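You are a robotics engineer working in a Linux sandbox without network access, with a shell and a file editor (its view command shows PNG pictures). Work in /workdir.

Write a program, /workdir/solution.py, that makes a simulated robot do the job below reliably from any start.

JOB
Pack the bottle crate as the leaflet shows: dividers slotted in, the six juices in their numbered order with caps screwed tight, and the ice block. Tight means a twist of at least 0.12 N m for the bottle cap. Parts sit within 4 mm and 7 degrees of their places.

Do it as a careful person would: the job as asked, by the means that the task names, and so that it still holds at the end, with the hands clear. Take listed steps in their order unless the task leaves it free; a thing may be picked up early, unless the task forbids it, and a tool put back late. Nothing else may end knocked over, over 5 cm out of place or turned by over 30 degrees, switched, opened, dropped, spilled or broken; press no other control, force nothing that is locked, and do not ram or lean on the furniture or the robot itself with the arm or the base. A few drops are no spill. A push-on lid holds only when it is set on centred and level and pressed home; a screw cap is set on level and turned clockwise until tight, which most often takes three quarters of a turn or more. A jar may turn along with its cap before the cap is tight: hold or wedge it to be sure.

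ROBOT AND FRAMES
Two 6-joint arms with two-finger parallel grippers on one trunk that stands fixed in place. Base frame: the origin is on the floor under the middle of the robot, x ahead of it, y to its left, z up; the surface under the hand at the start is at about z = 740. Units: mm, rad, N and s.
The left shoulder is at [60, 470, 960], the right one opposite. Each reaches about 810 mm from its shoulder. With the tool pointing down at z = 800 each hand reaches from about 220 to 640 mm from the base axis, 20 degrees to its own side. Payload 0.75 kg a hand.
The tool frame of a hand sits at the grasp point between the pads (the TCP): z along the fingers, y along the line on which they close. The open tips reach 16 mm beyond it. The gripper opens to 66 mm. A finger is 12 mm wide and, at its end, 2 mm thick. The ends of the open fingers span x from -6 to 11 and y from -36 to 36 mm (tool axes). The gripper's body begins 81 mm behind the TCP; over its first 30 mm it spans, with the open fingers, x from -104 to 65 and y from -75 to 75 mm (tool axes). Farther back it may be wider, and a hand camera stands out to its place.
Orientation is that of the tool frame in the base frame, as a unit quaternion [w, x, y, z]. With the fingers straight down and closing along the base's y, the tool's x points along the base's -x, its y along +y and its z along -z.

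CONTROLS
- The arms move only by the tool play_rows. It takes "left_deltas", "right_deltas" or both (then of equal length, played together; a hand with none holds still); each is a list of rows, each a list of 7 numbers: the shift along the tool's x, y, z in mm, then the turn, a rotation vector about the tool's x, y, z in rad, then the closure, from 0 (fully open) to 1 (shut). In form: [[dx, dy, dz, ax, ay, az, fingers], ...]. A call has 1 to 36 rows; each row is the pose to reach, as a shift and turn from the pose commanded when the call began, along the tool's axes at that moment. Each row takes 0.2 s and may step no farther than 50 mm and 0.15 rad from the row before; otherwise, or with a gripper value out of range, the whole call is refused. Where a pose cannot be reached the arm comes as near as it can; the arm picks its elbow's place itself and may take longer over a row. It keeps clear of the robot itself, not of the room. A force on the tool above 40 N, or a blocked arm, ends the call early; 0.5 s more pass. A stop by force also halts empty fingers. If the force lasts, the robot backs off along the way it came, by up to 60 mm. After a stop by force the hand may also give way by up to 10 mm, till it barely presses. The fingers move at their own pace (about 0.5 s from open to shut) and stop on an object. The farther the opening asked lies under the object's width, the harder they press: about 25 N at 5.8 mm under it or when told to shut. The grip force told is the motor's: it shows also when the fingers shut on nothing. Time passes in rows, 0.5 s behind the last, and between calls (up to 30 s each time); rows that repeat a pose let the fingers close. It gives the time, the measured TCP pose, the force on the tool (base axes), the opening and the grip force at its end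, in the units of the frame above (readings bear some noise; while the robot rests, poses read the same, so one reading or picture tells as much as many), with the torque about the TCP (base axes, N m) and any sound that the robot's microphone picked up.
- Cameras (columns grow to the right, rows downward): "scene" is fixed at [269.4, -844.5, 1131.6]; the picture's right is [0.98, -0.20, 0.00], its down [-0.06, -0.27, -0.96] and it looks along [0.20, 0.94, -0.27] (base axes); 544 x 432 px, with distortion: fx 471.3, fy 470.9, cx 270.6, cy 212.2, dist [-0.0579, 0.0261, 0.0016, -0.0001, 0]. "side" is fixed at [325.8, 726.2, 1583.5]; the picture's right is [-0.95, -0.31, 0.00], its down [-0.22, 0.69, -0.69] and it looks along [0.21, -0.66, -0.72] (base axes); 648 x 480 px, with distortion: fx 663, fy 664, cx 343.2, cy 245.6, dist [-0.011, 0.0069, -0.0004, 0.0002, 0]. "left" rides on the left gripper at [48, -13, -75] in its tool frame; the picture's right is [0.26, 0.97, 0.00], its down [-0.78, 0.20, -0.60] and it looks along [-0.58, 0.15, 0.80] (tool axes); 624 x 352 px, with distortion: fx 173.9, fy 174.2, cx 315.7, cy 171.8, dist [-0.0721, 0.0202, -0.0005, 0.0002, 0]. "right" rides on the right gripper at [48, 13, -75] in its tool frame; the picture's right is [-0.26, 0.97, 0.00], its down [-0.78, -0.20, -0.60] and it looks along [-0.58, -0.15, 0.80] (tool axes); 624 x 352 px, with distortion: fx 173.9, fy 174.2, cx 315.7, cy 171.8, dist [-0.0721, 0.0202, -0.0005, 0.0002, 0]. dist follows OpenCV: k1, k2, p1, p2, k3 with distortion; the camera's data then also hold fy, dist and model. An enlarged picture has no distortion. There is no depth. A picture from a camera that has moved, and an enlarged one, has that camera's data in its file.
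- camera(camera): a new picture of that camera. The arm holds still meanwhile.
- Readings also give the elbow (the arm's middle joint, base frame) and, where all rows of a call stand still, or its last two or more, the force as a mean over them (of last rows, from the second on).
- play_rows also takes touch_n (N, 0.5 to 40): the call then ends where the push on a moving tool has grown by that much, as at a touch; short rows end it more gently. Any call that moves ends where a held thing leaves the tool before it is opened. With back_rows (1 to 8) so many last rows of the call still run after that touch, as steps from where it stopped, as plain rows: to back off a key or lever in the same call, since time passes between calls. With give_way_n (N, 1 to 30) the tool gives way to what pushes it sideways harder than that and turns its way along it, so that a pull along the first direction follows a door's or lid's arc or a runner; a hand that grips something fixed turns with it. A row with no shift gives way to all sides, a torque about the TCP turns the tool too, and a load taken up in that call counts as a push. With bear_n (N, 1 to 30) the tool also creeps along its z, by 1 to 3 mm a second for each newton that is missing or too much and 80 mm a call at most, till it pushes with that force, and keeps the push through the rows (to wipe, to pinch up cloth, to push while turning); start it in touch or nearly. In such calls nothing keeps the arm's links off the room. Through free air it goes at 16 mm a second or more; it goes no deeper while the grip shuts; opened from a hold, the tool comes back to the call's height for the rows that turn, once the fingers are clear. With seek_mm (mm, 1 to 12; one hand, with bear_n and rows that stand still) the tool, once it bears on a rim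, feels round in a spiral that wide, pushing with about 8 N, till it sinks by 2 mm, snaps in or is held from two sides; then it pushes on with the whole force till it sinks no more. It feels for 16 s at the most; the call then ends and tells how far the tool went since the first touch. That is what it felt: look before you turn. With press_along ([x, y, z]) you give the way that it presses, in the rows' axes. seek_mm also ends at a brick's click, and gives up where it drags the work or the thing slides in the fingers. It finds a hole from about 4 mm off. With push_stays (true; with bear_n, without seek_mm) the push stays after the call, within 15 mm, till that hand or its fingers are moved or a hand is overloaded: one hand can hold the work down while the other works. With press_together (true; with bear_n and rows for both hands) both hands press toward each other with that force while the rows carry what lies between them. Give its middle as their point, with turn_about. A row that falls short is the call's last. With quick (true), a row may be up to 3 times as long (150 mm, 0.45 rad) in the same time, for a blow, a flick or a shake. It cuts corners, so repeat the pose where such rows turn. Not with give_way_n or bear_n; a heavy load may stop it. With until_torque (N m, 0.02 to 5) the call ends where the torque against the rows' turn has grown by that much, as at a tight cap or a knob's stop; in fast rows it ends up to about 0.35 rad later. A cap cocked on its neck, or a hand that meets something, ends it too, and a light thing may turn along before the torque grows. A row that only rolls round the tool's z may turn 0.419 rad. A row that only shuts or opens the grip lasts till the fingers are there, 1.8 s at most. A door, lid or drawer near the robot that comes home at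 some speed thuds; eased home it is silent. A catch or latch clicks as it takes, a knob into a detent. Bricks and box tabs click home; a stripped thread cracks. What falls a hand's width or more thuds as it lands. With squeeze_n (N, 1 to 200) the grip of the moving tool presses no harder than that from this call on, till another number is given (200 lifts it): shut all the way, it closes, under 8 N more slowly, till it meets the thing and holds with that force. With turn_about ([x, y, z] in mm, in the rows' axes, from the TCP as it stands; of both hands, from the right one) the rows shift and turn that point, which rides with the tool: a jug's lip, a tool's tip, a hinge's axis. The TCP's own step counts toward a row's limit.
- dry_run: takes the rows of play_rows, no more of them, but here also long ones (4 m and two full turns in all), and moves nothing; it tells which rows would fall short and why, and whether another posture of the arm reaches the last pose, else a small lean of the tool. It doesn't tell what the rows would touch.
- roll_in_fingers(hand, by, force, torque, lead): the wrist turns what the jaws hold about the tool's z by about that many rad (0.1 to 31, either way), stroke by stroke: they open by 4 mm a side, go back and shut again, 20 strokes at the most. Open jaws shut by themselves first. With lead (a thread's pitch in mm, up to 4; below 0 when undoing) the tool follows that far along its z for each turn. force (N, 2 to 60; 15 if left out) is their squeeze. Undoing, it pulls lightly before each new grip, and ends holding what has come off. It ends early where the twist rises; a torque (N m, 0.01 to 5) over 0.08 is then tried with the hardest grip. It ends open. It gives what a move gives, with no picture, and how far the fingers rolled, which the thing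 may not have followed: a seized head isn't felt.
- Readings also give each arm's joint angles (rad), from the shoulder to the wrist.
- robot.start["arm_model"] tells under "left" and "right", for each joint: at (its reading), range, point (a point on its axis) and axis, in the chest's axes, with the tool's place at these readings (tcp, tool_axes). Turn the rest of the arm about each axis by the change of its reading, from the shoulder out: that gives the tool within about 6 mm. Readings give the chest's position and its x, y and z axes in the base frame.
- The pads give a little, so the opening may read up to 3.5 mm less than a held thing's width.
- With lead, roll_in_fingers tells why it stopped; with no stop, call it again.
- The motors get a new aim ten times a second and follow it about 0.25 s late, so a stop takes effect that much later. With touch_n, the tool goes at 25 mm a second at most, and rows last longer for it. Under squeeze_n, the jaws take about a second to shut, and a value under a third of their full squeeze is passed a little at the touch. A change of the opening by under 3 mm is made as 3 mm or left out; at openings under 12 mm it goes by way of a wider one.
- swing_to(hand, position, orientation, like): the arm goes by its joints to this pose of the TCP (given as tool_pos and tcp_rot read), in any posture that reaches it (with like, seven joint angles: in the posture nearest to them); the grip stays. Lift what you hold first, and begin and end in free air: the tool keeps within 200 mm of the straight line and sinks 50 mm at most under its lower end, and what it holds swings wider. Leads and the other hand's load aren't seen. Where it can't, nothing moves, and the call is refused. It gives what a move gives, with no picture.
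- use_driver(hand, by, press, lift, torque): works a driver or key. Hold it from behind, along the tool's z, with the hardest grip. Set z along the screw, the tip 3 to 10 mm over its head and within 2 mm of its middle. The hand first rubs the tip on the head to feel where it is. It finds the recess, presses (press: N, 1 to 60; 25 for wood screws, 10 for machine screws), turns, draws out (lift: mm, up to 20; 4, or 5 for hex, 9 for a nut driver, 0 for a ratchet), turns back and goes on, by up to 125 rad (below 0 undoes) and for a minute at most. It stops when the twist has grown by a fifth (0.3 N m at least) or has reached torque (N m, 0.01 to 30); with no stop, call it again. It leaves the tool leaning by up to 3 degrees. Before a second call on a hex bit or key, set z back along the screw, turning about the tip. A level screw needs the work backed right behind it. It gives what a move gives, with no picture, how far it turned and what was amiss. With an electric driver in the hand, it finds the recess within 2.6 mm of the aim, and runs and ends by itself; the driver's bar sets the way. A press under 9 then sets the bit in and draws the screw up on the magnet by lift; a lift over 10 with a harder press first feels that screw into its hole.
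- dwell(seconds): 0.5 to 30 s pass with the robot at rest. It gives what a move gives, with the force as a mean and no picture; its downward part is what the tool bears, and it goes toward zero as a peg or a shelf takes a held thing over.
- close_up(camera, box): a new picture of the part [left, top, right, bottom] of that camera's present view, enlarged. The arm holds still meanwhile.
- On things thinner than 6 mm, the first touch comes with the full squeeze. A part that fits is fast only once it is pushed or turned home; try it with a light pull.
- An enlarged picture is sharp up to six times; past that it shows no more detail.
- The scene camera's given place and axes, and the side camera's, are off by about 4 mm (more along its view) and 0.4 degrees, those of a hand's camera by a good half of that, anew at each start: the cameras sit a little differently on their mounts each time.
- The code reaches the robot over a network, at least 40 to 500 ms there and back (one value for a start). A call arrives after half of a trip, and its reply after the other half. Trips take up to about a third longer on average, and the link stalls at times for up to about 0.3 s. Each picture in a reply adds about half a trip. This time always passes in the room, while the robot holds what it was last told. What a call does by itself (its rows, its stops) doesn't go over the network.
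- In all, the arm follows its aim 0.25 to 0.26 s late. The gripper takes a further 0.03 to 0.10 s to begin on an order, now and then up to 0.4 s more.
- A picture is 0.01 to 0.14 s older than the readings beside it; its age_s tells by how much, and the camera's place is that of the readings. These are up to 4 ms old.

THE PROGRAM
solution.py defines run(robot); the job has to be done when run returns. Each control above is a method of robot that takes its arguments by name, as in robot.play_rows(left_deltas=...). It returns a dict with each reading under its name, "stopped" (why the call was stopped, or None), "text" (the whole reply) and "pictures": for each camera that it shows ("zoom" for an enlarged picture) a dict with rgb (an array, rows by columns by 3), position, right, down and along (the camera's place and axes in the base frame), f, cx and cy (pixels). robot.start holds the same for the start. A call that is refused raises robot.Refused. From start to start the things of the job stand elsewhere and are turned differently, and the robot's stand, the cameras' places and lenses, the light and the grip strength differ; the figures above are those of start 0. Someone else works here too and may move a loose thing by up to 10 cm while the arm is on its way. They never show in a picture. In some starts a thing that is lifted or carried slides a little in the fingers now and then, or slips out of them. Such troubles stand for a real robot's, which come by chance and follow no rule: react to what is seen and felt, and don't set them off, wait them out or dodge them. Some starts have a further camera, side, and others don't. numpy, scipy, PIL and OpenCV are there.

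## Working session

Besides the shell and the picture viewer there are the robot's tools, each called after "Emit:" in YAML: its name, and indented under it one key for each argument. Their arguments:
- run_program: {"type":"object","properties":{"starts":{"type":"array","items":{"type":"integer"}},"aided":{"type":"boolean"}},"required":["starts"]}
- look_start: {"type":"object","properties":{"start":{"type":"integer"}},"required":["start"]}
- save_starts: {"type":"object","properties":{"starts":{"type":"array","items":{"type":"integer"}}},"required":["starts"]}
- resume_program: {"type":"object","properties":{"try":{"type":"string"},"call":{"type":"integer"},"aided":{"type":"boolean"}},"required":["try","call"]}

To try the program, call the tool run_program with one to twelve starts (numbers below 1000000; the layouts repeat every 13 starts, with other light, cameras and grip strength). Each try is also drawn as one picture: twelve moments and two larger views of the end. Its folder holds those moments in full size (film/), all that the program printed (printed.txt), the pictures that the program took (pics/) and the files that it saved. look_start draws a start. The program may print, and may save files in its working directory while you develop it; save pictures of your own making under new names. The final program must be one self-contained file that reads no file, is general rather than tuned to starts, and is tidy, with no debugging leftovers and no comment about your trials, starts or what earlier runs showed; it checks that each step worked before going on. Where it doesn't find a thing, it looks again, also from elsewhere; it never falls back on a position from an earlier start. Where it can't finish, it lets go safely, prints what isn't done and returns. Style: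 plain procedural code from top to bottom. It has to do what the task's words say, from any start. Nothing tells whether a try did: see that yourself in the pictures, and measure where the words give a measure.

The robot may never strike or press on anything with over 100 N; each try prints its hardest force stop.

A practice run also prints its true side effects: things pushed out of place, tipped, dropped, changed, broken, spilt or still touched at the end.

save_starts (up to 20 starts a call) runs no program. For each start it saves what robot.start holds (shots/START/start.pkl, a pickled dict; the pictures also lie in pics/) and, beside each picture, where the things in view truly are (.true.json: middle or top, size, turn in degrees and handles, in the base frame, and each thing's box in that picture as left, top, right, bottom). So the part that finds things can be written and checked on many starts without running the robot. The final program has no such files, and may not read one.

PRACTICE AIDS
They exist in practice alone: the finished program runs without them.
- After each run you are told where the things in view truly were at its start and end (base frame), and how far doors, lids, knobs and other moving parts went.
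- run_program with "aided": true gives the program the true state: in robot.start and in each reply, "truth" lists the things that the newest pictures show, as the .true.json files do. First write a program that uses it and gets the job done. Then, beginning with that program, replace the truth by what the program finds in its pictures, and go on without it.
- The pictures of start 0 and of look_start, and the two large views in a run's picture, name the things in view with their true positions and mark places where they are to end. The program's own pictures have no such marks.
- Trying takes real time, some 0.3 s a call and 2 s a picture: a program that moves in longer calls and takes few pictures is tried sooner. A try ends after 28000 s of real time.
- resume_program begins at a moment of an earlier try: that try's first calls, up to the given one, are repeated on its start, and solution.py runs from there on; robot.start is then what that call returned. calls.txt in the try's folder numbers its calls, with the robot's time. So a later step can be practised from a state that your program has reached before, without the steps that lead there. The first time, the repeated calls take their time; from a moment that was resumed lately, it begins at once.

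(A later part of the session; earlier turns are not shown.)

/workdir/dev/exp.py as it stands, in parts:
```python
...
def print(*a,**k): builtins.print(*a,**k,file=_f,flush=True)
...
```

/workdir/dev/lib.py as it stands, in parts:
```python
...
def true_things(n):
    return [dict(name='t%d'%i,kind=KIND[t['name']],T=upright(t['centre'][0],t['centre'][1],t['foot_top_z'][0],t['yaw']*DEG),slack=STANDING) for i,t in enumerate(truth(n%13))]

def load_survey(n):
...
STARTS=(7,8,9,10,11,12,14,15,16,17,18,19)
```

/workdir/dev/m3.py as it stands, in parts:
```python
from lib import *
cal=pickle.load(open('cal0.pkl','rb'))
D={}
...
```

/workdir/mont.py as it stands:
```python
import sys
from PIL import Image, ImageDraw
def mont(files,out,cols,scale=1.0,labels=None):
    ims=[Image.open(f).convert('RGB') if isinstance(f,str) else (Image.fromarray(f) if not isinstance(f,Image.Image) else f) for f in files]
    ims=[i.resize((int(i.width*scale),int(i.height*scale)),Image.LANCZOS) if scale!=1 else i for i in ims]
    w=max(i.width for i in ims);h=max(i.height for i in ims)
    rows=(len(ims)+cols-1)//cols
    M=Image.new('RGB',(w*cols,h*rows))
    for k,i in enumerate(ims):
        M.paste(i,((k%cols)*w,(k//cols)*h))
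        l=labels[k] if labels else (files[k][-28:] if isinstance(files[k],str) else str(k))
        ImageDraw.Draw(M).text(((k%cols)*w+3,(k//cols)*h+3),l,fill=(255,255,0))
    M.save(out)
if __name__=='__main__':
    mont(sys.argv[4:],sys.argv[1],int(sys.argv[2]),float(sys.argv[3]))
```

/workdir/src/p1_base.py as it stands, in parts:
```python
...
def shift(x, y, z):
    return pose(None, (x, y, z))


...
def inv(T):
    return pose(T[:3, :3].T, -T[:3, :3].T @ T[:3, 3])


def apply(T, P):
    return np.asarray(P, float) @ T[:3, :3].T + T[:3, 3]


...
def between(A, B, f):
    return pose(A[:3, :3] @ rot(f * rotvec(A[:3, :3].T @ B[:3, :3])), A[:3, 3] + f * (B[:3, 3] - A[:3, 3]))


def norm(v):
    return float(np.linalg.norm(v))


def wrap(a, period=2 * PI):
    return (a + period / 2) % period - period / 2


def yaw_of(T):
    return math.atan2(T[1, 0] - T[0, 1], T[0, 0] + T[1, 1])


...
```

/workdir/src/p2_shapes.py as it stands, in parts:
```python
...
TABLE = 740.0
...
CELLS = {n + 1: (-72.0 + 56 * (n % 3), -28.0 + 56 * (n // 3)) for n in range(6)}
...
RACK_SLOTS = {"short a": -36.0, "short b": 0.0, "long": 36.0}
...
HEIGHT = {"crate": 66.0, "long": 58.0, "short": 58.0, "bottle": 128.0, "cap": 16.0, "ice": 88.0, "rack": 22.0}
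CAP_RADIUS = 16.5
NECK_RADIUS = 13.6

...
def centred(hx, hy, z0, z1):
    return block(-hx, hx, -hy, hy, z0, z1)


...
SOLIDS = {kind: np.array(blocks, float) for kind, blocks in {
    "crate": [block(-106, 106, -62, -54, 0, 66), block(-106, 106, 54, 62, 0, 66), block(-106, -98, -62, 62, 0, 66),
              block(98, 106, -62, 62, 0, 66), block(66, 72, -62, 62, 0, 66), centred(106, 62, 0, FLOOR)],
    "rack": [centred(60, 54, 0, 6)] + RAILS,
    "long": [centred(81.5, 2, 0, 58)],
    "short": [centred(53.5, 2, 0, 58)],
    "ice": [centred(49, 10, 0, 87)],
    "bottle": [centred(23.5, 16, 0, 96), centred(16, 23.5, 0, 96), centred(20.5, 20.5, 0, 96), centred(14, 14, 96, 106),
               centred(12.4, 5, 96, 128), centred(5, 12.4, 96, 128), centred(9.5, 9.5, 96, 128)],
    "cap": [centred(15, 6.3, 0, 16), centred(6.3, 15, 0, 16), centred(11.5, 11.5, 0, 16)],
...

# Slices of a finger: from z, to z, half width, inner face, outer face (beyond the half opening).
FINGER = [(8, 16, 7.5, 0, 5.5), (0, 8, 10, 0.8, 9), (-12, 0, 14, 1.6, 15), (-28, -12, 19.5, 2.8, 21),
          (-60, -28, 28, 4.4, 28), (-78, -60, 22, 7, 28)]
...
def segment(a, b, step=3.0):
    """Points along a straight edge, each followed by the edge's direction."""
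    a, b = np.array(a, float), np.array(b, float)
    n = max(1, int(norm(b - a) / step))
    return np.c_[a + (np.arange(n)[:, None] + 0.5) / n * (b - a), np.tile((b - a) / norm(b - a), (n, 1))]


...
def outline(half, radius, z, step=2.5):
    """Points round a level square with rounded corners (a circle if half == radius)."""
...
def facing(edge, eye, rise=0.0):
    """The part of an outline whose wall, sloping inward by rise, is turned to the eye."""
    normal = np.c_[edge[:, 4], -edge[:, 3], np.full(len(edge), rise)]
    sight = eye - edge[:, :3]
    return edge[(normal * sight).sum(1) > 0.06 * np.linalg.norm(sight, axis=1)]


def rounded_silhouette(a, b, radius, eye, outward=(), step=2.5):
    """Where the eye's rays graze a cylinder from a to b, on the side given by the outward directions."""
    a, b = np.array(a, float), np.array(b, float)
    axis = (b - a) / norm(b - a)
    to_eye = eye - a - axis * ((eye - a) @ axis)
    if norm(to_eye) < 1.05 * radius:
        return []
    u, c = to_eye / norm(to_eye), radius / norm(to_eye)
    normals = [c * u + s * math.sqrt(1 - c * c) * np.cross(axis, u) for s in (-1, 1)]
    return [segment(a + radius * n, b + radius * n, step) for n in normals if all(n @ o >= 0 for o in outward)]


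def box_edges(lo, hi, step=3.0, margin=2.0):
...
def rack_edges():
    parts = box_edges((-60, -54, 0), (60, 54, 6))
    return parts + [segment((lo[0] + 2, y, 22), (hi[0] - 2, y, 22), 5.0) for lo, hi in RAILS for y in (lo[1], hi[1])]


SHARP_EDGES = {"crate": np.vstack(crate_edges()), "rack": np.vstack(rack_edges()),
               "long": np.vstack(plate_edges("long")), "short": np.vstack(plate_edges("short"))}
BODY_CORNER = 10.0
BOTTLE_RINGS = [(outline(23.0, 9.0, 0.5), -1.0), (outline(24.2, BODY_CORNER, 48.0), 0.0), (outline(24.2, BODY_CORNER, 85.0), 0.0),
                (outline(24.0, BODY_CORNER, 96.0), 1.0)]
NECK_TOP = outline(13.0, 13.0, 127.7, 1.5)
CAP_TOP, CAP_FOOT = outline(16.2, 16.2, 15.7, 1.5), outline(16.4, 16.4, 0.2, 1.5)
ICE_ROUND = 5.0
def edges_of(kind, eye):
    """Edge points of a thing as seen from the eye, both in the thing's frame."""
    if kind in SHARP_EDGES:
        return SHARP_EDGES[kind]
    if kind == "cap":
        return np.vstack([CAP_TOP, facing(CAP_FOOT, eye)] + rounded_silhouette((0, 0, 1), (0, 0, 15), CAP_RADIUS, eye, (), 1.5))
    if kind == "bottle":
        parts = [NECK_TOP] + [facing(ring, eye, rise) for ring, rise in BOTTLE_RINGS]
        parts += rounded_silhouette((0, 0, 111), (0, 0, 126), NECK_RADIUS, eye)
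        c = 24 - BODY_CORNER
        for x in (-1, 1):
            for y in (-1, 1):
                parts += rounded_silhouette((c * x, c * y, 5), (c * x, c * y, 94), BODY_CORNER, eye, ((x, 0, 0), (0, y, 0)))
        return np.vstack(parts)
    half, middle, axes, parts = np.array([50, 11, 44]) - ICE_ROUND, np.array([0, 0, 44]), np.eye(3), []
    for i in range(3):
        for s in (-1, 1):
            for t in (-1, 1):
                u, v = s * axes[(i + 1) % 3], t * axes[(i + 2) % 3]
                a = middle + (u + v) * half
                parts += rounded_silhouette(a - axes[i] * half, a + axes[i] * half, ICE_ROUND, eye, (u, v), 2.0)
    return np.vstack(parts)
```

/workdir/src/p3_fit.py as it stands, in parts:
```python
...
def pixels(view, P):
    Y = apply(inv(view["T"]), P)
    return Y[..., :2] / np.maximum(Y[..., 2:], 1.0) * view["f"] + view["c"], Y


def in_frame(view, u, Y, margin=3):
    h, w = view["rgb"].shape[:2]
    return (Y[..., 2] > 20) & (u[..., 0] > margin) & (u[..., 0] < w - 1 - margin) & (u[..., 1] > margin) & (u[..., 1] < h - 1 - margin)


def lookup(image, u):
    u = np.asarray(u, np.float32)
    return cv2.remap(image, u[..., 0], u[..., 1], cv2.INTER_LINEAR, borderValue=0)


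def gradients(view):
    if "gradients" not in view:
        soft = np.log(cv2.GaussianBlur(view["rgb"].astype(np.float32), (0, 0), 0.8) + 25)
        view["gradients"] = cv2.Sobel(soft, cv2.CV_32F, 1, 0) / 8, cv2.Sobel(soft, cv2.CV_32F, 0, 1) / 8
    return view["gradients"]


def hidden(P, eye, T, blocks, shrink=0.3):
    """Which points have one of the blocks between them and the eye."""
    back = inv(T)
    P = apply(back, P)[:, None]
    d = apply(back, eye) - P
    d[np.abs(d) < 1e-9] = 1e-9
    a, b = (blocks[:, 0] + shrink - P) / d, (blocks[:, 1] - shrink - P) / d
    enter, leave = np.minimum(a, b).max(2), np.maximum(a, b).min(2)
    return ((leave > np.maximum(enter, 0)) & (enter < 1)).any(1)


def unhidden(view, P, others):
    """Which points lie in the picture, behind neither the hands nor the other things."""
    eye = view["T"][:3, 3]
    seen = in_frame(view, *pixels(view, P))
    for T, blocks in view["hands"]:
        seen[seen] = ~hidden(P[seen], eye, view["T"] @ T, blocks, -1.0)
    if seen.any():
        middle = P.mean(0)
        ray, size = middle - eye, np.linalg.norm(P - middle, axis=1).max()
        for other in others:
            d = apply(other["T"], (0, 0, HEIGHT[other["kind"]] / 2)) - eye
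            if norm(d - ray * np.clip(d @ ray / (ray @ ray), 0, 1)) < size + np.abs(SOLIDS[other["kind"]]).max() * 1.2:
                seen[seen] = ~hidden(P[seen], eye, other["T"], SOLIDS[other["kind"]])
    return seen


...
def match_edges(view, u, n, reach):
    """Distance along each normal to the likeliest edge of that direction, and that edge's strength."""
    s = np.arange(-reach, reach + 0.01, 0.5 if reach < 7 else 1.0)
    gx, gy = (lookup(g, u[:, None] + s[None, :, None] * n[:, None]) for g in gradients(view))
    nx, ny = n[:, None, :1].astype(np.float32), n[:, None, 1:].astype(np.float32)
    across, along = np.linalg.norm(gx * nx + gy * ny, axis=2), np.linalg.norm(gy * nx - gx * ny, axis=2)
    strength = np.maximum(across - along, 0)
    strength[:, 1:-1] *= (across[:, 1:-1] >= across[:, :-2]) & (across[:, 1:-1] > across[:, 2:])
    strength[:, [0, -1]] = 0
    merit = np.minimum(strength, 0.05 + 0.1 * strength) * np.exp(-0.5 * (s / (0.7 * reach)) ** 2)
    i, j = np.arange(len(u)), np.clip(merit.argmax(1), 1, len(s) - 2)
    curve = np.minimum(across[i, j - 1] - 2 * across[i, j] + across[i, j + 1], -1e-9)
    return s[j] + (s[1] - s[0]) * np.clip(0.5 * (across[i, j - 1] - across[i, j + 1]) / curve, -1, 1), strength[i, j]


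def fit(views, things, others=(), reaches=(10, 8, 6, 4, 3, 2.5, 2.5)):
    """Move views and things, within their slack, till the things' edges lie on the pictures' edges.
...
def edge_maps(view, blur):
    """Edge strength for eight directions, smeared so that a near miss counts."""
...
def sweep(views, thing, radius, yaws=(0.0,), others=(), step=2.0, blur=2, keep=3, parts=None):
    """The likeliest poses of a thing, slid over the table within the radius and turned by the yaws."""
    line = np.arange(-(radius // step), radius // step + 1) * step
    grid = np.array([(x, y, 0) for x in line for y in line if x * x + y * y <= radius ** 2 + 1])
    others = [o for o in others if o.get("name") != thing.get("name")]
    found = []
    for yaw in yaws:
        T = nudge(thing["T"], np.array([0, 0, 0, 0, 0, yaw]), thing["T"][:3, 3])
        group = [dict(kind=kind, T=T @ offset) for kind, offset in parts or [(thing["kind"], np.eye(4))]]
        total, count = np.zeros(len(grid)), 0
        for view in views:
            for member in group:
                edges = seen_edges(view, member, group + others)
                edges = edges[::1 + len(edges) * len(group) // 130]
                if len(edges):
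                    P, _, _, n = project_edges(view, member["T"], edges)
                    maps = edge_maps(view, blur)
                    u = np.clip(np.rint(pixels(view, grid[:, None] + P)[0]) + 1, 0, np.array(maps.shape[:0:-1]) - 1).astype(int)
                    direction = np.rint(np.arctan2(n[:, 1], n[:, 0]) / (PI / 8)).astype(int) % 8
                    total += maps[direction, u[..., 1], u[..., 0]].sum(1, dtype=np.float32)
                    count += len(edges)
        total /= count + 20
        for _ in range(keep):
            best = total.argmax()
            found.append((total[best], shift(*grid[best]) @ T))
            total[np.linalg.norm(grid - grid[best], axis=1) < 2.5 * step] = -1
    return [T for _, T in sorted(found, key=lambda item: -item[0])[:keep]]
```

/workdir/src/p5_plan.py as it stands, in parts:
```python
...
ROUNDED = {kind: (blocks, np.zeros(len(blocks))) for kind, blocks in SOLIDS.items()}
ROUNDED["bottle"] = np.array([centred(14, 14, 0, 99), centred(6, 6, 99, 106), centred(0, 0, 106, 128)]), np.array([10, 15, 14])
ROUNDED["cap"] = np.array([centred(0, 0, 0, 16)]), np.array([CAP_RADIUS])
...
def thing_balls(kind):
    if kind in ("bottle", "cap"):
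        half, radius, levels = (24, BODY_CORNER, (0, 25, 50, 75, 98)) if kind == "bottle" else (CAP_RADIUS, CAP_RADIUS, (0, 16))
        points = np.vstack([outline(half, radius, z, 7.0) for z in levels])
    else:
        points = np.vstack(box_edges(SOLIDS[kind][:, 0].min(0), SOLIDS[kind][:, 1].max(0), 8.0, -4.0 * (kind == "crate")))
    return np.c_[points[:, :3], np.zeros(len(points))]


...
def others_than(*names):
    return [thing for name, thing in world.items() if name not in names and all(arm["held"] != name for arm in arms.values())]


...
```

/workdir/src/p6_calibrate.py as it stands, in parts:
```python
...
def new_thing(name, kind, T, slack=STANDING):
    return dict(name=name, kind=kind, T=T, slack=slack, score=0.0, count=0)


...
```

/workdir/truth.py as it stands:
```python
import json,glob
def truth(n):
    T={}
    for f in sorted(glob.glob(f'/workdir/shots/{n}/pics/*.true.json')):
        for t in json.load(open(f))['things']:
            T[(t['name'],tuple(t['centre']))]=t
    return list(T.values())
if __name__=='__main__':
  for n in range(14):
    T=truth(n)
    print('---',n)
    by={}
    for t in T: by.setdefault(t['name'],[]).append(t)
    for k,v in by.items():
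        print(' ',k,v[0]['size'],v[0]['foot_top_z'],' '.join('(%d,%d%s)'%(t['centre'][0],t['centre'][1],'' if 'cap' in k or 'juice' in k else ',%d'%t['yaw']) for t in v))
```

```bash
cd /workdir/src; python3 - <<'E'
s=open('p2_shapes.py').read()
s=s.replace("""BOTTLE_RINGS = [(outline(23.0, 9.0, 0.5), -1.0), (outline(24.2, BODY_CORNER, 48.0), 0.0), (outline(24.2, BODY_CORNER, 85.0), 0.0),
                (outline(24.0, BODY_CORNER, 96.0), 1.0)]
NECK_TOP = outline(13.0, 13.0, 127.7, 1.5)""","""BOTTLE_RINGS = [(outline(23.4, BODY_CORNER, 1.0), 0.0), (outline(24.1, BODY_CORNER, 47.6), 0.0), (outline(24.1, BODY_CORNER, 85.7), 0.0),
                (outline(15.3, 15.3, 104.3), 0.5)]
SHOULDER_RING, NECK_TOP = outline(23.4, BODY_CORNER, 90.0), outline(12.9, 12.9, 127.8, 1.5)""")
s=s.replace("""        parts = [NECK_TOP] + [facing(ring, eye, rise) for ring, rise in BOTTLE_RINGS]
        parts += rounded_silhouette((0, 0, 111), (0, 0, 126), NECK_RADIUS, eye)
        c = 24 - BODY_CORNER""","""        parts = [NECK_TOP, facing(SHOULDER_RING * (1, 1, 1, -1, -1, 1), eye, 0.0)] + [facing(ring, eye, rise) for ring, rise in BOTTLE_RINGS]
        parts += rounded_silhouette((0, 0, 108), (0, 0, 126), NECK_RADIUS, eye)
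        c = 23.5 - BODY_CORNER""")
s=s.replace("(c * x, c * y, 94), BODY","(c * x, c * y, 88), BODY").replace("NECK_RADIUS = 13.6","NECK_RADIUS = 13.3")
s=s.replace(""""bottle": [centred(23.5, 16, 0, 96), centred(16, 23.5, 0, 96), centred(20.5, 20.5, 0, 96), centred(14, 14, 96, 106),
               centred(12.4, 5, 96, 128), centred(5, 12.4, 96, 128), centred(9.5, 9.5, 96, 128)],""",""""bottle": [centred(23.3, 15, 0, 89), centred(15, 23.3, 0, 89), centred(20.3, 20.3, 0, 89), centred(15, 15, 88, 96),
               centred(11.8, 5, 88, 128), centred(5, 11.8, 88, 128), centred(9, 9, 88, 128)],""")
s=s.replace("centred(60, 54, 0, 6)","centred(60.3, 53.2, 0, 6)").replace("box_edges((-60, -54, 0), (60, 54, 6))","box_edges((-60.3, -53.2, 0), (60.3, 53.2, 6))").replace("outline(16.2, 16.2, 15.7, 1.5), outline(16.4, 16.4, 0.2, 1.5)","outline(16.4, 16.4, 15.7, 1.5), outline(16.5, 16.5, 0.2, 1.5)")
open('p2_shapes.py','w').write(s)
s=open('p5_plan.py').read()
s=s.replace("np.array([centred(14, 14, 0, 99), centred(6, 6, 99, 106), centred(0, 0, 106, 128)]), np.array([10, 15, 14])","np.array([centred(14, 14, 0, 94), centred(5, 5, 94, 103), centred(0, 0, 103, 128)]), np.array([10, 15, 14])").replace("(0, 25, 50, 75, 98)","(0, 23, 46, 69, 92)")
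open('p5_plan.py','w').write(s)
E
cat > p7_find.py <<'E'
# ---------------------------------------------------------------- finding things
# Colours are hue (degrees), saturation and brightness, all relative to the grey of the table.

COLOURS = {"bottle 1": (72, 150, 0.22, 1, 0.4, 9), "bottle 2": (41, 62, 0.4, 1, 0.75, 9), "bottle 3": (14, 31, 0.5, 1, 0.85, 9),
           "bottle 4": (-22, 9, 0.35, 1, 0.4, 9), "bottle 5": (245, 300, 0.22, 1, 0.3, 9), "bottle 6": (30, 72, 0.055, 0.32, 0.7, 9),
           "ice": (198, 230, 0.36, 1, 0.6, 9), "cap": (-40, 320, 0, 0.42, 0, 0.6), "rack": (14, 36, 0.38, 0.9, 0.2, 0.72),
           "crate": (24, 43, 0.25, 0.85, 0.35, 9)}
BOTTLES = [f"bottle {n}" for n in CELLS]
CAPS = [f"cap {n}" for n in CELLS]


def ring(radius, heights, n=8):
    return np.array([(radius * math.cos(a), radius * math.sin(a), z) for z in heights for a in np.arange(n) * 2 * PI / n])


# Where a thing's colour is to be seen, where it is not, how far off its best vote may lie, and the turns to try.
PROBES = {"bottle": (np.vstack([ring(16, (12, 34), 6), ring(20, (94,))]), ring(46, (0,)), 12, np.arange(0, 90, 15)),
          "cap": (np.vstack([ring(11, (6, 15), 6), ring(0, (15,), 1)]), ring(33, (0, 16)), 8, [0]),
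          "ice": (np.vstack([ring(4, (12, 45, 78), 3), ring(28, (20, 70))]), ring(95, (0,)), 40, np.arange(0, 180, 7.5)),
          "rack": (np.vstack([ring(40, (25, 55)), ring(15, (40,), 4)]), ring(115, (0,), 12), 40, np.arange(0, 360, 7.5)),
          "crate": (np.vstack([ring(50, (10, 60)), ring(75, (35,))]), ring(160, (0,), 12), 70, np.arange(0, 180, 6))}
RACK_PARTS = [("rack", np.eye(4))] + [(name.split()[0], shift(0, y, 6)) for name, y in RACK_SLOTS.items()]


def table_grid(middle=(510, 20), half=(310, 540), step=6):
    x, y = np.meshgrid(*(np.arange(m - h, m + h + 1, step, dtype=np.float32) for m, h in zip(middle, half)), indexing="ij")
    return np.dstack([x, y, np.full_like(x, TABLE)])


def colours(view):
    """Hue, saturation and brightness of each pixel; brightness is -1 where a hand hides the view."""
    if "colours" not in view:
        h, w = view["rgb"].shape[:2]
        rays = np.dstack([*((g - c) / view["f"] for g, c in zip(np.meshgrid(np.arange(2, w, 5), np.arange(2, h, 5)), view["c"])),
                          np.ones((len(range(2, h, 5)), len(range(2, w, 5))))])
        covered = np.any([hidden(400 * rays.reshape(-1, 3), np.zeros(3), T, blocks, -1.0) for T, blocks in view["hands"]], axis=0)
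        covered = cv2.resize(covered.reshape(rays.shape[:2]).astype(np.uint8), (w, h), interpolation=cv2.INTER_NEAREST) > 0
        soft = cv2.GaussianBlur(view["rgb"], (0, 0), 1.2).astype(np.float32) + 1
        u, Y = pixels(view, table_grid((440, 0), (220, 380), 8).reshape(-1, 3))
        x, y = u[in_frame(view, u, Y)].T.astype(int)
        table = soft[y, x][~covered[y, x]]
        if len(table) > 100:
            tint = table.min(1) / table.max(1)
            arms[view["hand"]]["grey"] = np.median(table[(tint >= np.quantile(tint, 0.4)) & (tint <= np.quantile(tint, 0.95))], 0)
        hsv = cv2.cvtColor(soft / arms[view["hand"]].get("grey", np.float32([140, 132, 120])), cv2.COLOR_RGB2HSV)
        hsv[..., 0] = (hsv[..., 0] + 40) % 360 - 40
        hsv[covered, 2] = -1
        view["colours"] = hsv
    return view["colours"]


def colour_votes(views, name, points):
    """For groups of points, the share that shows the thing's colour."""
    limits = np.array(COLOURS.get(name, COLOURS["cap"]), np.float32)
    hits, seen = np.zeros((2, len(points)))
    for view in views:
        hsv = colours(view)
        mask = np.pad(1 + cv2.inRange(hsv, limits[::2], limits[1::2]) // 255, 1) * np.pad(hsv[..., 2] >= 0, 1)
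        u, Y = pixels(view, points)
        u = np.clip(np.rint(u) + 1, 0, np.array(mask.shape[::-1]) - 1).astype(int)
        found = mask[u[..., 1], u[..., 0]] * (Y[..., 2] > 20)
        hits += (found == 2).sum(1)
        seen += (found > 0).sum(1)
    return hits / (seen + 0.4 * points.shape[1])


def likely_places(views, name, grid, count, taken=()):
    """The places on the table that have most of the thing's colour, with their votes."""
    inside, outside, radius, _ = PROBES[name.split()[0]]
    grid = grid.reshape(-1, 1, 3)
    votes = colour_votes(views, name, grid + inside)
    grid, votes = grid[votes > 0.12], votes[votes > 0.12]
    if not len(grid):
        return []
    votes -= 0.7 * colour_votes(views, name, grid + outside)
    for thing in taken:
        blocks = SOLIDS[thing["kind"]]
        votes[(np.abs(apply(inv(thing["T"]), grid[:, 0])[:, :2]) < blocks[:, 1, :2].max(0) + 6).all(1)] = 0
    places = []
    while len(places) < count and votes.max() > 0.1:
        best = votes.argmax()
        places.append((grid[best, 0], votes[best]))
        votes[np.linalg.norm(grid[:, 0] - grid[best, 0], axis=1) < max(25, radius)] = 0
    return places


def views_of(views, T, most=4):
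    """Copies of the nearest views that show this place."""
    P = apply(T, ring(20, (0, 60)))
    shown = [(unhidden(view, P, []).mean() / norm(view["T"][:3, 3] - T[:3, 3]), i) for i, view in enumerate(views)]
    for view in views:
        gradients(view)
    return [dict(views[i]) for share, i in sorted(shown, reverse=True)[:most] if share > 0]


def candidates(views, name, grid, count):
    """Things fitted to the likeliest places, the best first."""
    kind, found, others = name.split()[0], [], others_than(name)
    _, _, radius, yaws = PROBES[kind]
    parts = RACK_PARTS if kind == "rack" else None
    for view in views:
        edge_maps(view, 2)
    for place, vote in likely_places(views, name, grid, count, others):
        near = views_of(views, shift(*place))
        for T in sweep(near, new_thing(name, kind, shift(*place)), radius, np.radians(yaws), others, 3.0, keep=2, parts=parts):
            thing = new_thing(name, kind, T)
            if parts:
                thing["edges"] = np.vstack([(SHARP_EDGES[k].reshape(-1, 2, 3) + [offset[:3, 3], (0, 0, 0)]).reshape(-1, 6) for k, offset in parts])
            fit([dict(view) for view in near], [thing], others + [dict(kind=k, T=T @ offset) for k, offset in (parts or [])[1:]], (6, 5, 4, 3, 2.5, 2.5))
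            thing.pop("edges", None)
            found.append(dict(thing, vote=vote, merit=thing["score"] ** 2 * min(1, thing["count"] / 100) ** 0.3 * vote ** 0.5))
    return sorted(found, key=lambda thing: -thing["merit"])


E
cd ../dev; cat > d1.py <<'E'
from lib import *
cal=pickle.load(open('cal0.pkl','rb'))
for n in [int(a) for a in sys.argv[1:]] or STARTS:
    V=load_survey(n);TT=true_things(n);world.clear();t0=time.process_time()
    for v,(T,B) in zip(V,cal[n]): v['T']=between(T,B,0.4)
    world['crate']=[t for t in TT if t['kind']=='crate'][0];out=[]
    def err(t): return min(norm(t['T'][:2,3]-x['T'][:2,3]) for x in TT if x['kind']==t['kind'].replace('rack','short'))
    def yerr(t):
        x=min([x for x in TT if x['kind']==t['kind'].replace('rack','short')],key=lambda x:norm(t['T'][:2,3]-x['T'][:2,3]));return wrap(yaw_of(inv(x['T'])@t['T']),PI/2 if t['kind']=='bottle' else PI)/DEG
    for name in BOTTLES[:5]+['ice','rack','bottle 6']:
        C=candidates(V,name,table_grid(),6 if name=='bottle 6' else 3)
        if not C: out.append(name+' NONE');continue
        b=C[0];world[name]=b;wrong=[c for c in C if norm(c['T'][:2,3]-b['T'][:2,3])>15]
        out.append('%s e%.0f/%.0f s%.2f v%.2f m%.2f(%.2f)'%(name[-3:],err(b),yerr(b),b['score'],b['vote'],b['merit'],wrong[0]['merit'] if wrong else 0))
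    C=candidates(V,'cap',table_grid(),12);U=[]
    for c in C:
        if all(norm(c['T'][:2,3]-u['T'][:2,3])>20 for u in U): U.append(c)
    print(n,round(time.process_time()-t0,1),' | '.join(out));print('    caps',' '.join('e%.0f s%.2f m%.2f,'%(err(c),c['score'],c['merit']) for c in U[:8]))
E
python3 d1.py
```

```text
7 25.6 e 1 e1/-1 s0.82 v0.40 m0.43(0.06) | e 2 e1/0 s0.84 v0.46 m0.47(0.07) | e 3 e0/-2 s0.74 v0.37 m0.34(0.06) | e 4 e3/2 s0.75 v0.40 m0.36(0.00) | e 5 e2/-1 s0.77 v0.27 m0.30(0.07) | ice e2/-0 s0.99 v0.75 m0.85(0.38) | ack e0/0 s0.84 v0.81 m0.63(0.00) | e 6 e2/1 s0.83 v0.55 m0.52(0.14)
    caps e2 s0.97 m0.87, e71 s0.97 m0.86, e2 s0.96 m0.85, e2 s0.97 m0.81, e1 s0.96 m0.71, e2 s0.86 m0.69, e228 s0.59 m0.23, e471 s0.55 m0.22,
8 20.0 e 1 e3/-0 s0.73 v0.46 m0.36(0.04) | e 2 e1/-0 s0.74 v0.43 m0.36(0.03) | e 3 e1/-1 s0.74 v0.38 m0.34(0.08) | e 4 e3/-1 s0.81 v0.55 m0.48(0.07) | e 5 e3/1 s0.74 v0.30 m0.30(0.06) | ice e2/-1 s0.98 v0.62 m0.75(0.21) | ack e1/0 s0.88 v0.70 m0.66(0.00) | e 6 e3/0 s0.73 v0.62 m0.41(0.16)
    caps e131 s0.99 m0.92, e1 s0.97 m0.89, e2 s0.96 m0.87, e1 s0.97 m0.84, e1 s0.97 m0.79, e2 s0.95 m0.64, e563 s0.52 m0.20, e369 s0.36 m0.10,
9 21.6 e 1 e2/-1 s0.79 v0.41 m0.40(0.06) | e 2 e3/-0 s0.84 v0.42 m0.45(0.09) | e 3 e3/4 s0.77 v0.37 m0.36(0.06) | e 4 e2/-3 s0.85 v0.51 m0.52(0.13) | e 5 e2/1 s0.77 v0.40 m0.37(0.05) | ice e2/0 s0.99 v0.76 m0.85(0.00) | ack e2/0 s0.85 v0.78 m0.64(0.18) | e 6 e1/0 s0.80 v0.52 m0.47(0.11)
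    caps e136 s0.97 m0.87, e1 s0.96 m0.86, e1 s0.94 m0.84, e0 s0.94 m0.82, e1 s0.92 m0.80, e1 s0.93 m0.58, e547 s0.58 m0.20, e152 s0.49 m0.15,
10 20.5 e 1 e1/-1 s0.77 v0.46 m0.40(0.07) | e 2 e2/3 s0.82 v0.42 m0.44(0.03) | e 3 e2/0 s0.79 v0.18 m0.26(0.06) | e 4 e3/1 s0.78 v0.50 m0.43(0.08) | e 5 e3/-0 s0.82 v0.41 m0.43(0.07) | ice e8/0 s0.84 v0.54 m0.52(0.15) | ack e3/1 s0.83 v0.59 m0.53(0.00) | e 6 e4/-0 s0.73 v0.61 m0.42(0.13)
    caps e0 s0.98 m0.91, e1 s0.97 m0.88, e1 s0.95 m0.85, e116 s0.94 m0.85, e1 s0.96 m0.84, e2 s0.93 m0.82, e426 s0.53 m0.18, e505 s0.40 m0.13,
11 21.5 e 1 e1/2 s0.77 v0.58 m0.45(0.08) | e 2 e1/1 s0.78 v0.40 m0.39(0.06) | e 3 e2/1 s0.82 v0.47 m0.45(0.07) | e 4 e2/-2 s0.79 v0.60 m0.48(0.10) | e 5 e2/-3 s0.73 v0.41 m0.34(0.06) | ice e1/0 s0.86 v0.55 m0.55(0.11) | ack e1/-0 s0.92 v0.81 m0.76(0.00) | e 6 e1/2 s0.73 v0.60 m0.41(0.09)
    caps e1 s0.98 m0.88, e0 s0.97 m0.88, e0 s0.97 m0.87, e240 s0.95 m0.86, e1 s0.98 m0.80, e1 s0.94 m0.77, e507 s0.44 m0.15, e711 s0.46 m0.15,
12 25.5 e 1 e4/1 s0.75 v0.45 m0.37(0.05) | e 2 e5/-1 s0.78 v0.63 m0.48(0.06) | e 3 e5/-1 s0.63 v0.39 m0.25(0.03) | e 4 e5/1 s0.64 v0.42 m0.26(0.07) | e 5 e4/-2 s0.73 v0.40 m0.34(0.06) | ice e5/-0 s0.90 v0.58 m0.62(0.17) | ack e3/1 s0.86 v0.74 m0.64(0.00) | e 6 e5/1 s0.77 v0.66 m0.48(0.08)
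    caps e69 s0.97 m0.86, e4 s0.95 m0.84, e3 s0.95 m0.82, e4 s0.91 m0.78, e4 s0.89 m0.73, e3 s0.86 m0.67, e282 s0.55 m0.20, e648 s0.54 m0.18,
14 22.0 e 1 e4/-1 s0.80 v0.59 m0.50(0.09) | e 2 e4/-1 s0.87 v0.63 m0.60(0.11) | e 3 e5/-2 s0.70 v0.48 m0.34(0.00) | e 4 e5/-1 s0.81 v0.61 m0.51(0.07) | e 5 e4/1 s0.77 v0.52 m0.43(0.06) | ice e3/0 s0.93 v0.66 m0.71(0.19) | ack e3/-1 s0.93 v0.81 m0.77(0.00) | e 6 e4/4 s0.70 v0.61 m0.38(0.11)
    caps e4 s0.97 m0.91, e3 s0.98 m0.90, e4 s0.98 m0.89, e4 s0.97 m0.88, e93 s0.98 m0.87, e3 s0.95 m0.83, e553 s0.47 m0.16, e177 s0.41 m0.11,
15 22.5 e 1 e1/0 s0.82 v0.48 m0.46(0.00) | e 2 e2/-2 s0.82 v0.39 m0.42(0.08) | e 3 e1/-0 s0.81 v0.36 m0.39(0.00) | e 4 e1/-0 s0.83 v0.59 m0.53(0.11) | e 5 e0/-0 s0.84 v0.34 m0.41(0.08) | ice e0/1 s0.97 v0.51 m0.67(0.00) | ack e1/0 s0.85 v0.82 m0.65(0.26) | e 6 e2/-1 s0.78 v0.64 m0.49(0.11)
    caps e1 s0.99 m0.91, e0 s0.98 m0.88, e87 s0.98 m0.87, e1 s0.96 m0.87, e0 s0.96 m0.86, e0 s0.97 m0.86, e322 s0.63 m0.25, e366 s0.52 m0.21,
16 20.5 e 1 e2/1 s0.86 v0.63 m0.58(0.16) | e 2 e4/2 s0.83 v0.44 m0.46(0.05) | e 3 e3/-1 s0.87 v0.37 m0.46(0.07) | e 4 e4/-1 s0.77 v0.45 m0.40(0.07) | e 5 e2/0 s0.68 v0.34 m0.27(0.05) | ice e3/3 s0.98 v0.46 m0.65(0.13) | ack e3/-0 s0.89 v0.77 m0.70(0.00) | e 6 e3/-0 s0.83 v0.55 m0.51(0.12)
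    caps e3 s0.99 m0.89, e4 s0.98 m0.88, e5 s0.98 m0.86, e3 s0.97 m0.85, e264 s0.96 m0.84, e3 s0.99 m0.77, e264 s0.43 m0.12, e240 s0.40 m0.11,
17 23.8 e 1 e0/-0 s0.81 v0.48 m0.46(0.11) | e 2 e3/1 s0.77 v0.42 m0.38(0.10) | e 3 e3/0 s0.74 v0.39 m0.34(0.00) | e 4 e2/-0 s0.80 v0.46 m0.44(0.06) | e 5 e1/0 s0.84 v0.39 m0.44(0.13) | ice e2/1 s0.94 v0.69 m0.74(0.00) | ack e1/1 s0.89 v0.79 m0.71(0.00) | e 6 e1/-0 s0.73 v0.46 m0.36(0.10)
    caps e2 s0.97 m0.89, e2 s0.98 m0.88, e1 s0.97 m0.88, e2 s0.97 m0.88, e103 s0.98 m0.87, e2 s0.97 m0.87, e76 s0.35 m0.10, e164 s0.31 m0.08,
18 22.9 e 1 e3/-2 s0.83 v0.62 m0.54(0.10) | e 2 e3/-1 s0.81 v0.27 m0.34(0.07) | e 3 e3/1 s0.68 v0.31 m0.26(0.08) | e 4 e4/-2 s0.80 v0.34 m0.38(0.08) | e 5 e3/1 s0.79 v0.36 m0.38(0.05) | ice e3/-1 s0.92 v0.60 m0.65(0.36) | ack e2/0 s0.84 v0.81 m0.64(0.00) | e 6 e4/-0 s0.77 v0.51 m0.43(0.18)
    caps e84 s0.99 m0.92, e3 s0.97 m0.88, e1 s0.98 m0.88, e2 s0.97 m0.87, e3 s0.96 m0.87, e2 s0.97 m0.87, e631 s0.39 m0.13, e585 s0.35 m0.08,
19 22.4 e 1 e1/1 s0.81 v0.48 m0.46(0.06) | e 2 e1/2 s0.75 v0.37 m0.34(0.07) | e 3 e1/0 s0.74 v0.32 m0.31(0.07) | e 4 e0/-0 s0.86 v0.42 m0.48(0.08) | e 5 e2/-1 s0.82 v0.42 m0.44(0.05) | ice e1/-1 s0.88 v0.61 m0.61(0.13) | ack e1/-0 s0.85 v0.62 m0.58(0.17) | e 6 e3/1 s0.68 v0.41 m0.30(0.23)
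    caps e1 s0.96 m0.87, e61 s0.97 m0.85, e1 s0.95 m0.85, e2 s0.98 m0.82, e1 s0.96 m0.81, e1 s0.92 m0.76, e164 s0.46 m0.14, e372 s0.34 m0.09,
```

```bash
cd /workdir/dev; python3 -m cProfile -s tottime d1.py 7 | head -28; env | grep -i thread; python3 -c "
import numpy as np; np.show_config()" | grep -i -A3 '"blas"' | head
```

```text
7 31.5 e 1 e1/-1 s0.82 v0.40 m0.43(0.06) | e 2 e1/0 s0.84 v0.46 m0.47(0.07) | e 3 e0/-2 s0.74 v0.37 m0.34(0.06) | e 4 e3/2 s0.75 v0.40 m0.36(0.00) | e 5 e2/-1 s0.77 v0.27 m0.30(0.07) | ice e2/-0 s0.99 v0.75 m0.85(0.38) | ack e0/0 s0.84 v0.81 m0.63(0.00) | e 6 e2/1 s0.83 v0.55 m0.52(0.14)
    caps e2 s0.97 m0.87, e71 s0.97 m0.86, e2 s0.96 m0.85, e2 s0.97 m0.81, e1 s0.96 m0.71, e2 s0.86 m0.69, e228 s0.59 m0.23, e471 s0.55 m0.22,
         4604156 function calls (4589045 primitive calls) in 31.884 seconds

   Ordered by: internal time

   ncalls  tottime  percall  cumtime  percall filename:lineno(function)
    99585    4.518    0.000    4.606    0.000 p1_base.py:68(apply)
   126463    4.071    0.000    4.071    0.000 {method 'reduce' of 'numpy.ufunc' objects}
    15684    2.917    0.000    6.988    0.000 p3_fit.py:12(pixels)
    19665    2.579    0.000    6.589    0.000 p3_fit.py:34(hidden)
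       39    2.082    0.053   16.864    0.432 p3_fit.py:155(sweep)
    40353    1.171    0.000    1.205    0.000 _methods.py:98(_clip)
     3773    1.005    0.000    9.283    0.002 p3_fit.py:45(unhidden)
       18    0.975    0.054    5.469    0.304 p7_find.py:52(colour_votes)
    16911    0.669    0.000    0.844    0.000 _index_tricks_impl.py:344(__getitem__)
       80    0.660    0.008    6.703    0.084 p3_fit.py:89(fit)
     3043    0.637    0.000    1.163    0.000 p3_fit.py:139(edge_maps)
    86191    0.546    0.000    1.221    0.000 _linalg.py:2623(norm)
     1423    0.534    0.000    1.809    0.001 p3_fit.py:74(match_edges)
    16868    0.503    0.000    1.532    0.000 numeric.py:1556(cross)
    44802    0.449    0.000    0.449    0.000 {method 'astype' of 'numpy.ndarray' objects}
    38853    0.399    0.000    0.846    0.000 p1_base.py:64(inv)
   101216    0.368    0.000    0.549    0.000 numeric.py:1420(normalize_axis_tuple)
     2846    0.357    0.000    0.357    0.000 {remap}
     4269    0.341    0.000    0.741    0.000 p3_fit.py:77(<genexpr>)
     7011    0.308    0.000    2.462    0.000 p2_shapes.py:89(rounded_silhouette)
   108698    0.252    0.000    0.252    0.000 {built-in method numpy.array}
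    "blas": {
      "name": "scipy-openblas",
      "found": true,
      "version": "0.3.30",
numpy/__config__.py:155: UserWarning: Install `pyyaml` for better output
  warnings.warn("Install `pyyaml` for better output", stacklevel=1)
```

```bash
cd /workdir/src; python3 - <<'E'
s=open('p1_base.py').read()
s=s.replace("""    return np.asarray(P, float) @ T[:3, :3].T + T[:3, 3]""","""    return np.dot(P, T[:3, :3].T) + T[:3, 3]""")
s=s.replace("""    return float(np.linalg.norm(v))""","""    return math.sqrt(np.dot(v, v))


def cross(a, b):
    return a[..., [1, 2, 0]] * b[..., [2, 0, 1]] - a[..., [2, 0, 1]] * b[..., [1, 2, 0]]""")
open('p1_base.py','w').write(s)
s=open('p2_shapes.py').read()
s=s.replace("np.cross(","cross(").replace("""    return np.c_[a + (np.arange(n)[:, None] + 0.5) / n * (b - a), np.tile((b - a) / norm(b - a), (n, 1))]""","""    return np.hstack([a + (np.arange(n)[:, None] + 0.5) / n * (b - a), np.ones((n, 1)) * (b - a) / norm(b - a)])""")
open('p2_shapes.py','w').write(s)
s=open('p3_fit.py').read()
s=s.replace("np.cross(","cross(")
a=s.index("    back = inv(T)\n");b=s.index("def unhidden")
s=s[:a]+'''    back = inv(T)
    eye = apply(back, eye)
    d = (apply(back, P) - eye).T[:, None]
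    d = 1 / np.where(np.abs(d) < 1e-9, 1e-9, d).astype(np.float32)
    a, b = ((side - eye).T[..., None].astype(np.float32) * d for side in (blocks[:, 0] + shrink, blocks[:, 1] - shrink))
    enter, leave = np.minimum(a, b).max(0), np.maximum(a, b).min(0)
    return ((np.minimum(leave, 1) > enter) & (leave > 0)).any(0)


'''+s[b:]
s=s.replace('''def lookup(image, u):''','''def grid_pixels(view, grid, P):
    """Row and column, in the picture with a rim of one pixel, of the points P shifted to each place of the grid."""
    back = inv(view["T"])
    x, y, z = apply(back, grid).T.astype(np.float32)[..., None] + (back[:3, :3] @ P.T).astype(np.float32)[:, None]
    scale = np.float32(view["f"]) / np.maximum(z, np.float32(0.01))
    return tuple(np.clip(v * scale + np.float32(c + 1.5), 0, size + 1).astype(np.int32)
                 for v, c, size in zip((y, x), view["c"][::-1], view["rgb"].shape))


def lookup(image, u):''')
s=s.replace('''                    maps = edge_maps(view, blur)
                    u = np.clip(np.rint(pixels(view, grid[:, None] + P)[0]) + 1, 0, np.array(maps.shape[:0:-1]) - 1).astype(int)
''','')
s=s.replace("total += maps[direction, u[..., 1], u[..., 0]].sum(1, dtype=np.float32)","total += edge_maps(view, blur)[(direction, *grid_pixels(view, grid, P))].sum(1, dtype=np.float32)")
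s=s.replace('''            d = apply(other["T"], (0, 0, HEIGHT[other["kind"]] / 2)) - eye
            if norm(d - ray * np.clip(d @ ray / (ray @ ray), 0, 1)) < size + np.abs(SOLIDS[other["kind"]]).max() * 1.2:''','''            d = other["T"][:3, 3] + other["T"][:3, 2] * HEIGHT[other["kind"]] / 2 - eye
            if norm(d - ray * min(max(d @ ray / (ray @ ray), 0), 1)) < size + EXTENT[other["kind"]]:''')
s=s.replace('''            fit(''','''            fit(''')
s=s.replace('''    across, along = np.linalg.norm(gx * nx + gy * ny, axis=2), np.linalg.norm(gy * nx - gx * ny, axis=2)''','''    across, along = (np.sqrt(g * g @ np.ones(3, np.float32)) for g in (gx * nx + gy * ny, gy * nx - gx * ny))''')
open('p3_fit.py','w').write(s)
s=open('p2_shapes.py').read()
s=s.replace("""
# Slices of a finger""","""EXTENT = {kind: norm(blocks[:, 1].max(0) - blocks[:, 0].min(0)) / 2 for kind, blocks in SOLIDS.items()}

# Slices of a finger""")
open('p2_shapes.py','w').write(s)
s=open('p7_find.py').read()
a=s.index("def colour_votes");b=s.index("def likely_places")
s=s[:a]+'''def colour_votes(views, name, grid, points):
    """For each place of the grid, the share of the points round it that shows the thing's colour."""
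    limits = np.array(COLOURS.get(name, COLOURS["cap"]), np.float32)
    hits, seen = np.zeros((2, len(grid)))
    for view in views:
        hsv = colours(view)
        found = np.pad((1 + cv2.inRange(hsv, limits[::2], limits[1::2]) // 255) * (hsv[..., 2] >= 0), 1)[grid_pixels(view, grid, points)]
        hits += np.count_nonzero(found == 2, axis=1)
        seen += np.count_nonzero(found, axis=1)
    return hits / (seen + 0.4 * len(points))


'''+s[b:]
s=s.replace("grid = grid.reshape(-1, 1, 3)\n    votes = colour_votes(views, name, grid + inside)","votes = colour_votes(views, name, grid, inside)").replace("colour_votes(views, name, grid + outside)","colour_votes(views, name, grid, outside)").replace("grid[:, 0]","grid").replace("grid[best, 0]","grid[best]")
s=s.replace("return np.dstack([x, y, np.full_like(x, TABLE)])","return np.c_[x.ravel(), y.ravel(), np.full(x.size, TABLE)]").replace("(220, 380), 8).reshape(-1, 3))","(220, 380), 8))")
s=s.replace('''** 0.3 * vote ** 0.5))
''','''** 0.3 * vote ** 0.5))
        if kind != "cap" and max(thing["merit"] for thing in found) > SURE[kind]:
            break
''').replace("RACK_PARTS =",'''SURE = {"bottle": 0.33, "ice": 0.5, "rack": 0.5, "cap": 0.6}
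RACK_PARTS =''')
open('p7_find.py','w').write(s)
E
cd ../dev;  python3 -m cProfile -s tottime d1.py 7 19 | head -22
```

```text
7 9.0 e 1 e1/-1 s0.82 v0.40 m0.43(0.00) | e 2 e1/0 s0.84 v0.46 m0.47(0.00) | e 3 e0/-2 s0.74 v0.37 m0.34(0.00) | e 4 e3/2 s0.75 v0.40 m0.36(0.00) | e 5 e2/-1 s0.77 v0.27 m0.30(0.07) | ice e2/-0 s0.99 v0.75 m0.85(0.00) | ack e0/0 s0.84 v0.81 m0.63(0.00) | e 6 e2/1 s0.83 v0.55 m0.52(0.00)
    caps e2 s0.97 m0.87, e71 s0.97 m0.86, e2 s0.96 m0.85, e2 s0.97 m0.81, e1 s0.96 m0.71, e2 s0.86 m0.69, e228 s0.59 m0.23, e471 s0.55 m0.22,
19 8.4 e 1 e1/1 s0.81 v0.48 m0.46(0.00) | e 2 e1/2 s0.75 v0.37 m0.34(0.00) | e 3 e1/0 s0.74 v0.32 m0.31(0.07) | e 4 e0/-0 s0.86 v0.42 m0.48(0.00) | e 5 e2/-1 s0.82 v0.42 m0.44(0.00) | ice e1/-1 s0.88 v0.61 m0.61(0.00) | ack e1/-0 s0.79 v0.70 m0.52(0.00) | e 6 e3/1 s0.68 v0.41 m0.30(0.23)
    caps e1 s0.96 m0.87, e61 s0.97 m0.85, e1 s0.95 m0.85, e2 s0.98 m0.82, e1 s0.96 m0.81, e1 s0.92 m0.76, e164 s0.46 m0.14, e372 s0.34 m0.09,
         2381868 function calls (2366753 primitive calls) in 17.809 seconds

   Ordered by: internal time

   ncalls  tottime  percall  cumtime  percall filename:lineno(function)
    67532    2.914    0.000    2.914    0.000 {method 'reduce' of 'numpy.ufunc' objects}
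     2413    1.115    0.000    2.362    0.001 p3_fit.py:22(grid_pixels)
     2269    0.799    0.000    1.546    0.001 p3_fit.py:148(edge_maps)
       36    0.794    0.022    3.644    0.101 p7_find.py:53(colour_votes)
    12638    0.673    0.000    4.178    0.000 p3_fit.py:43(hidden)
     7239    0.672    0.000    1.062    0.000 p3_fit.py:27(<genexpr>)
     3198    0.667    0.000    5.145    0.002 p3_fit.py:54(unhidden)
    37914    0.607    0.000    0.639    0.000 p3_fit.py:49(<genexpr>)
      102    0.516    0.005    4.658    0.046 p3_fit.py:98(fit)
       49    0.514    0.010    6.969    0.142 p3_fit.py:164(sweep)
    48807    0.513    0.000    0.522    0.000 p1_base.py:68(apply)
     1802    0.445    0.000    1.447    0.001 p3_fit.py:83(match_edges)
    13104    0.425    0.000    0.551    0.000 _index_tricks_impl.py:344(__getitem__)
```

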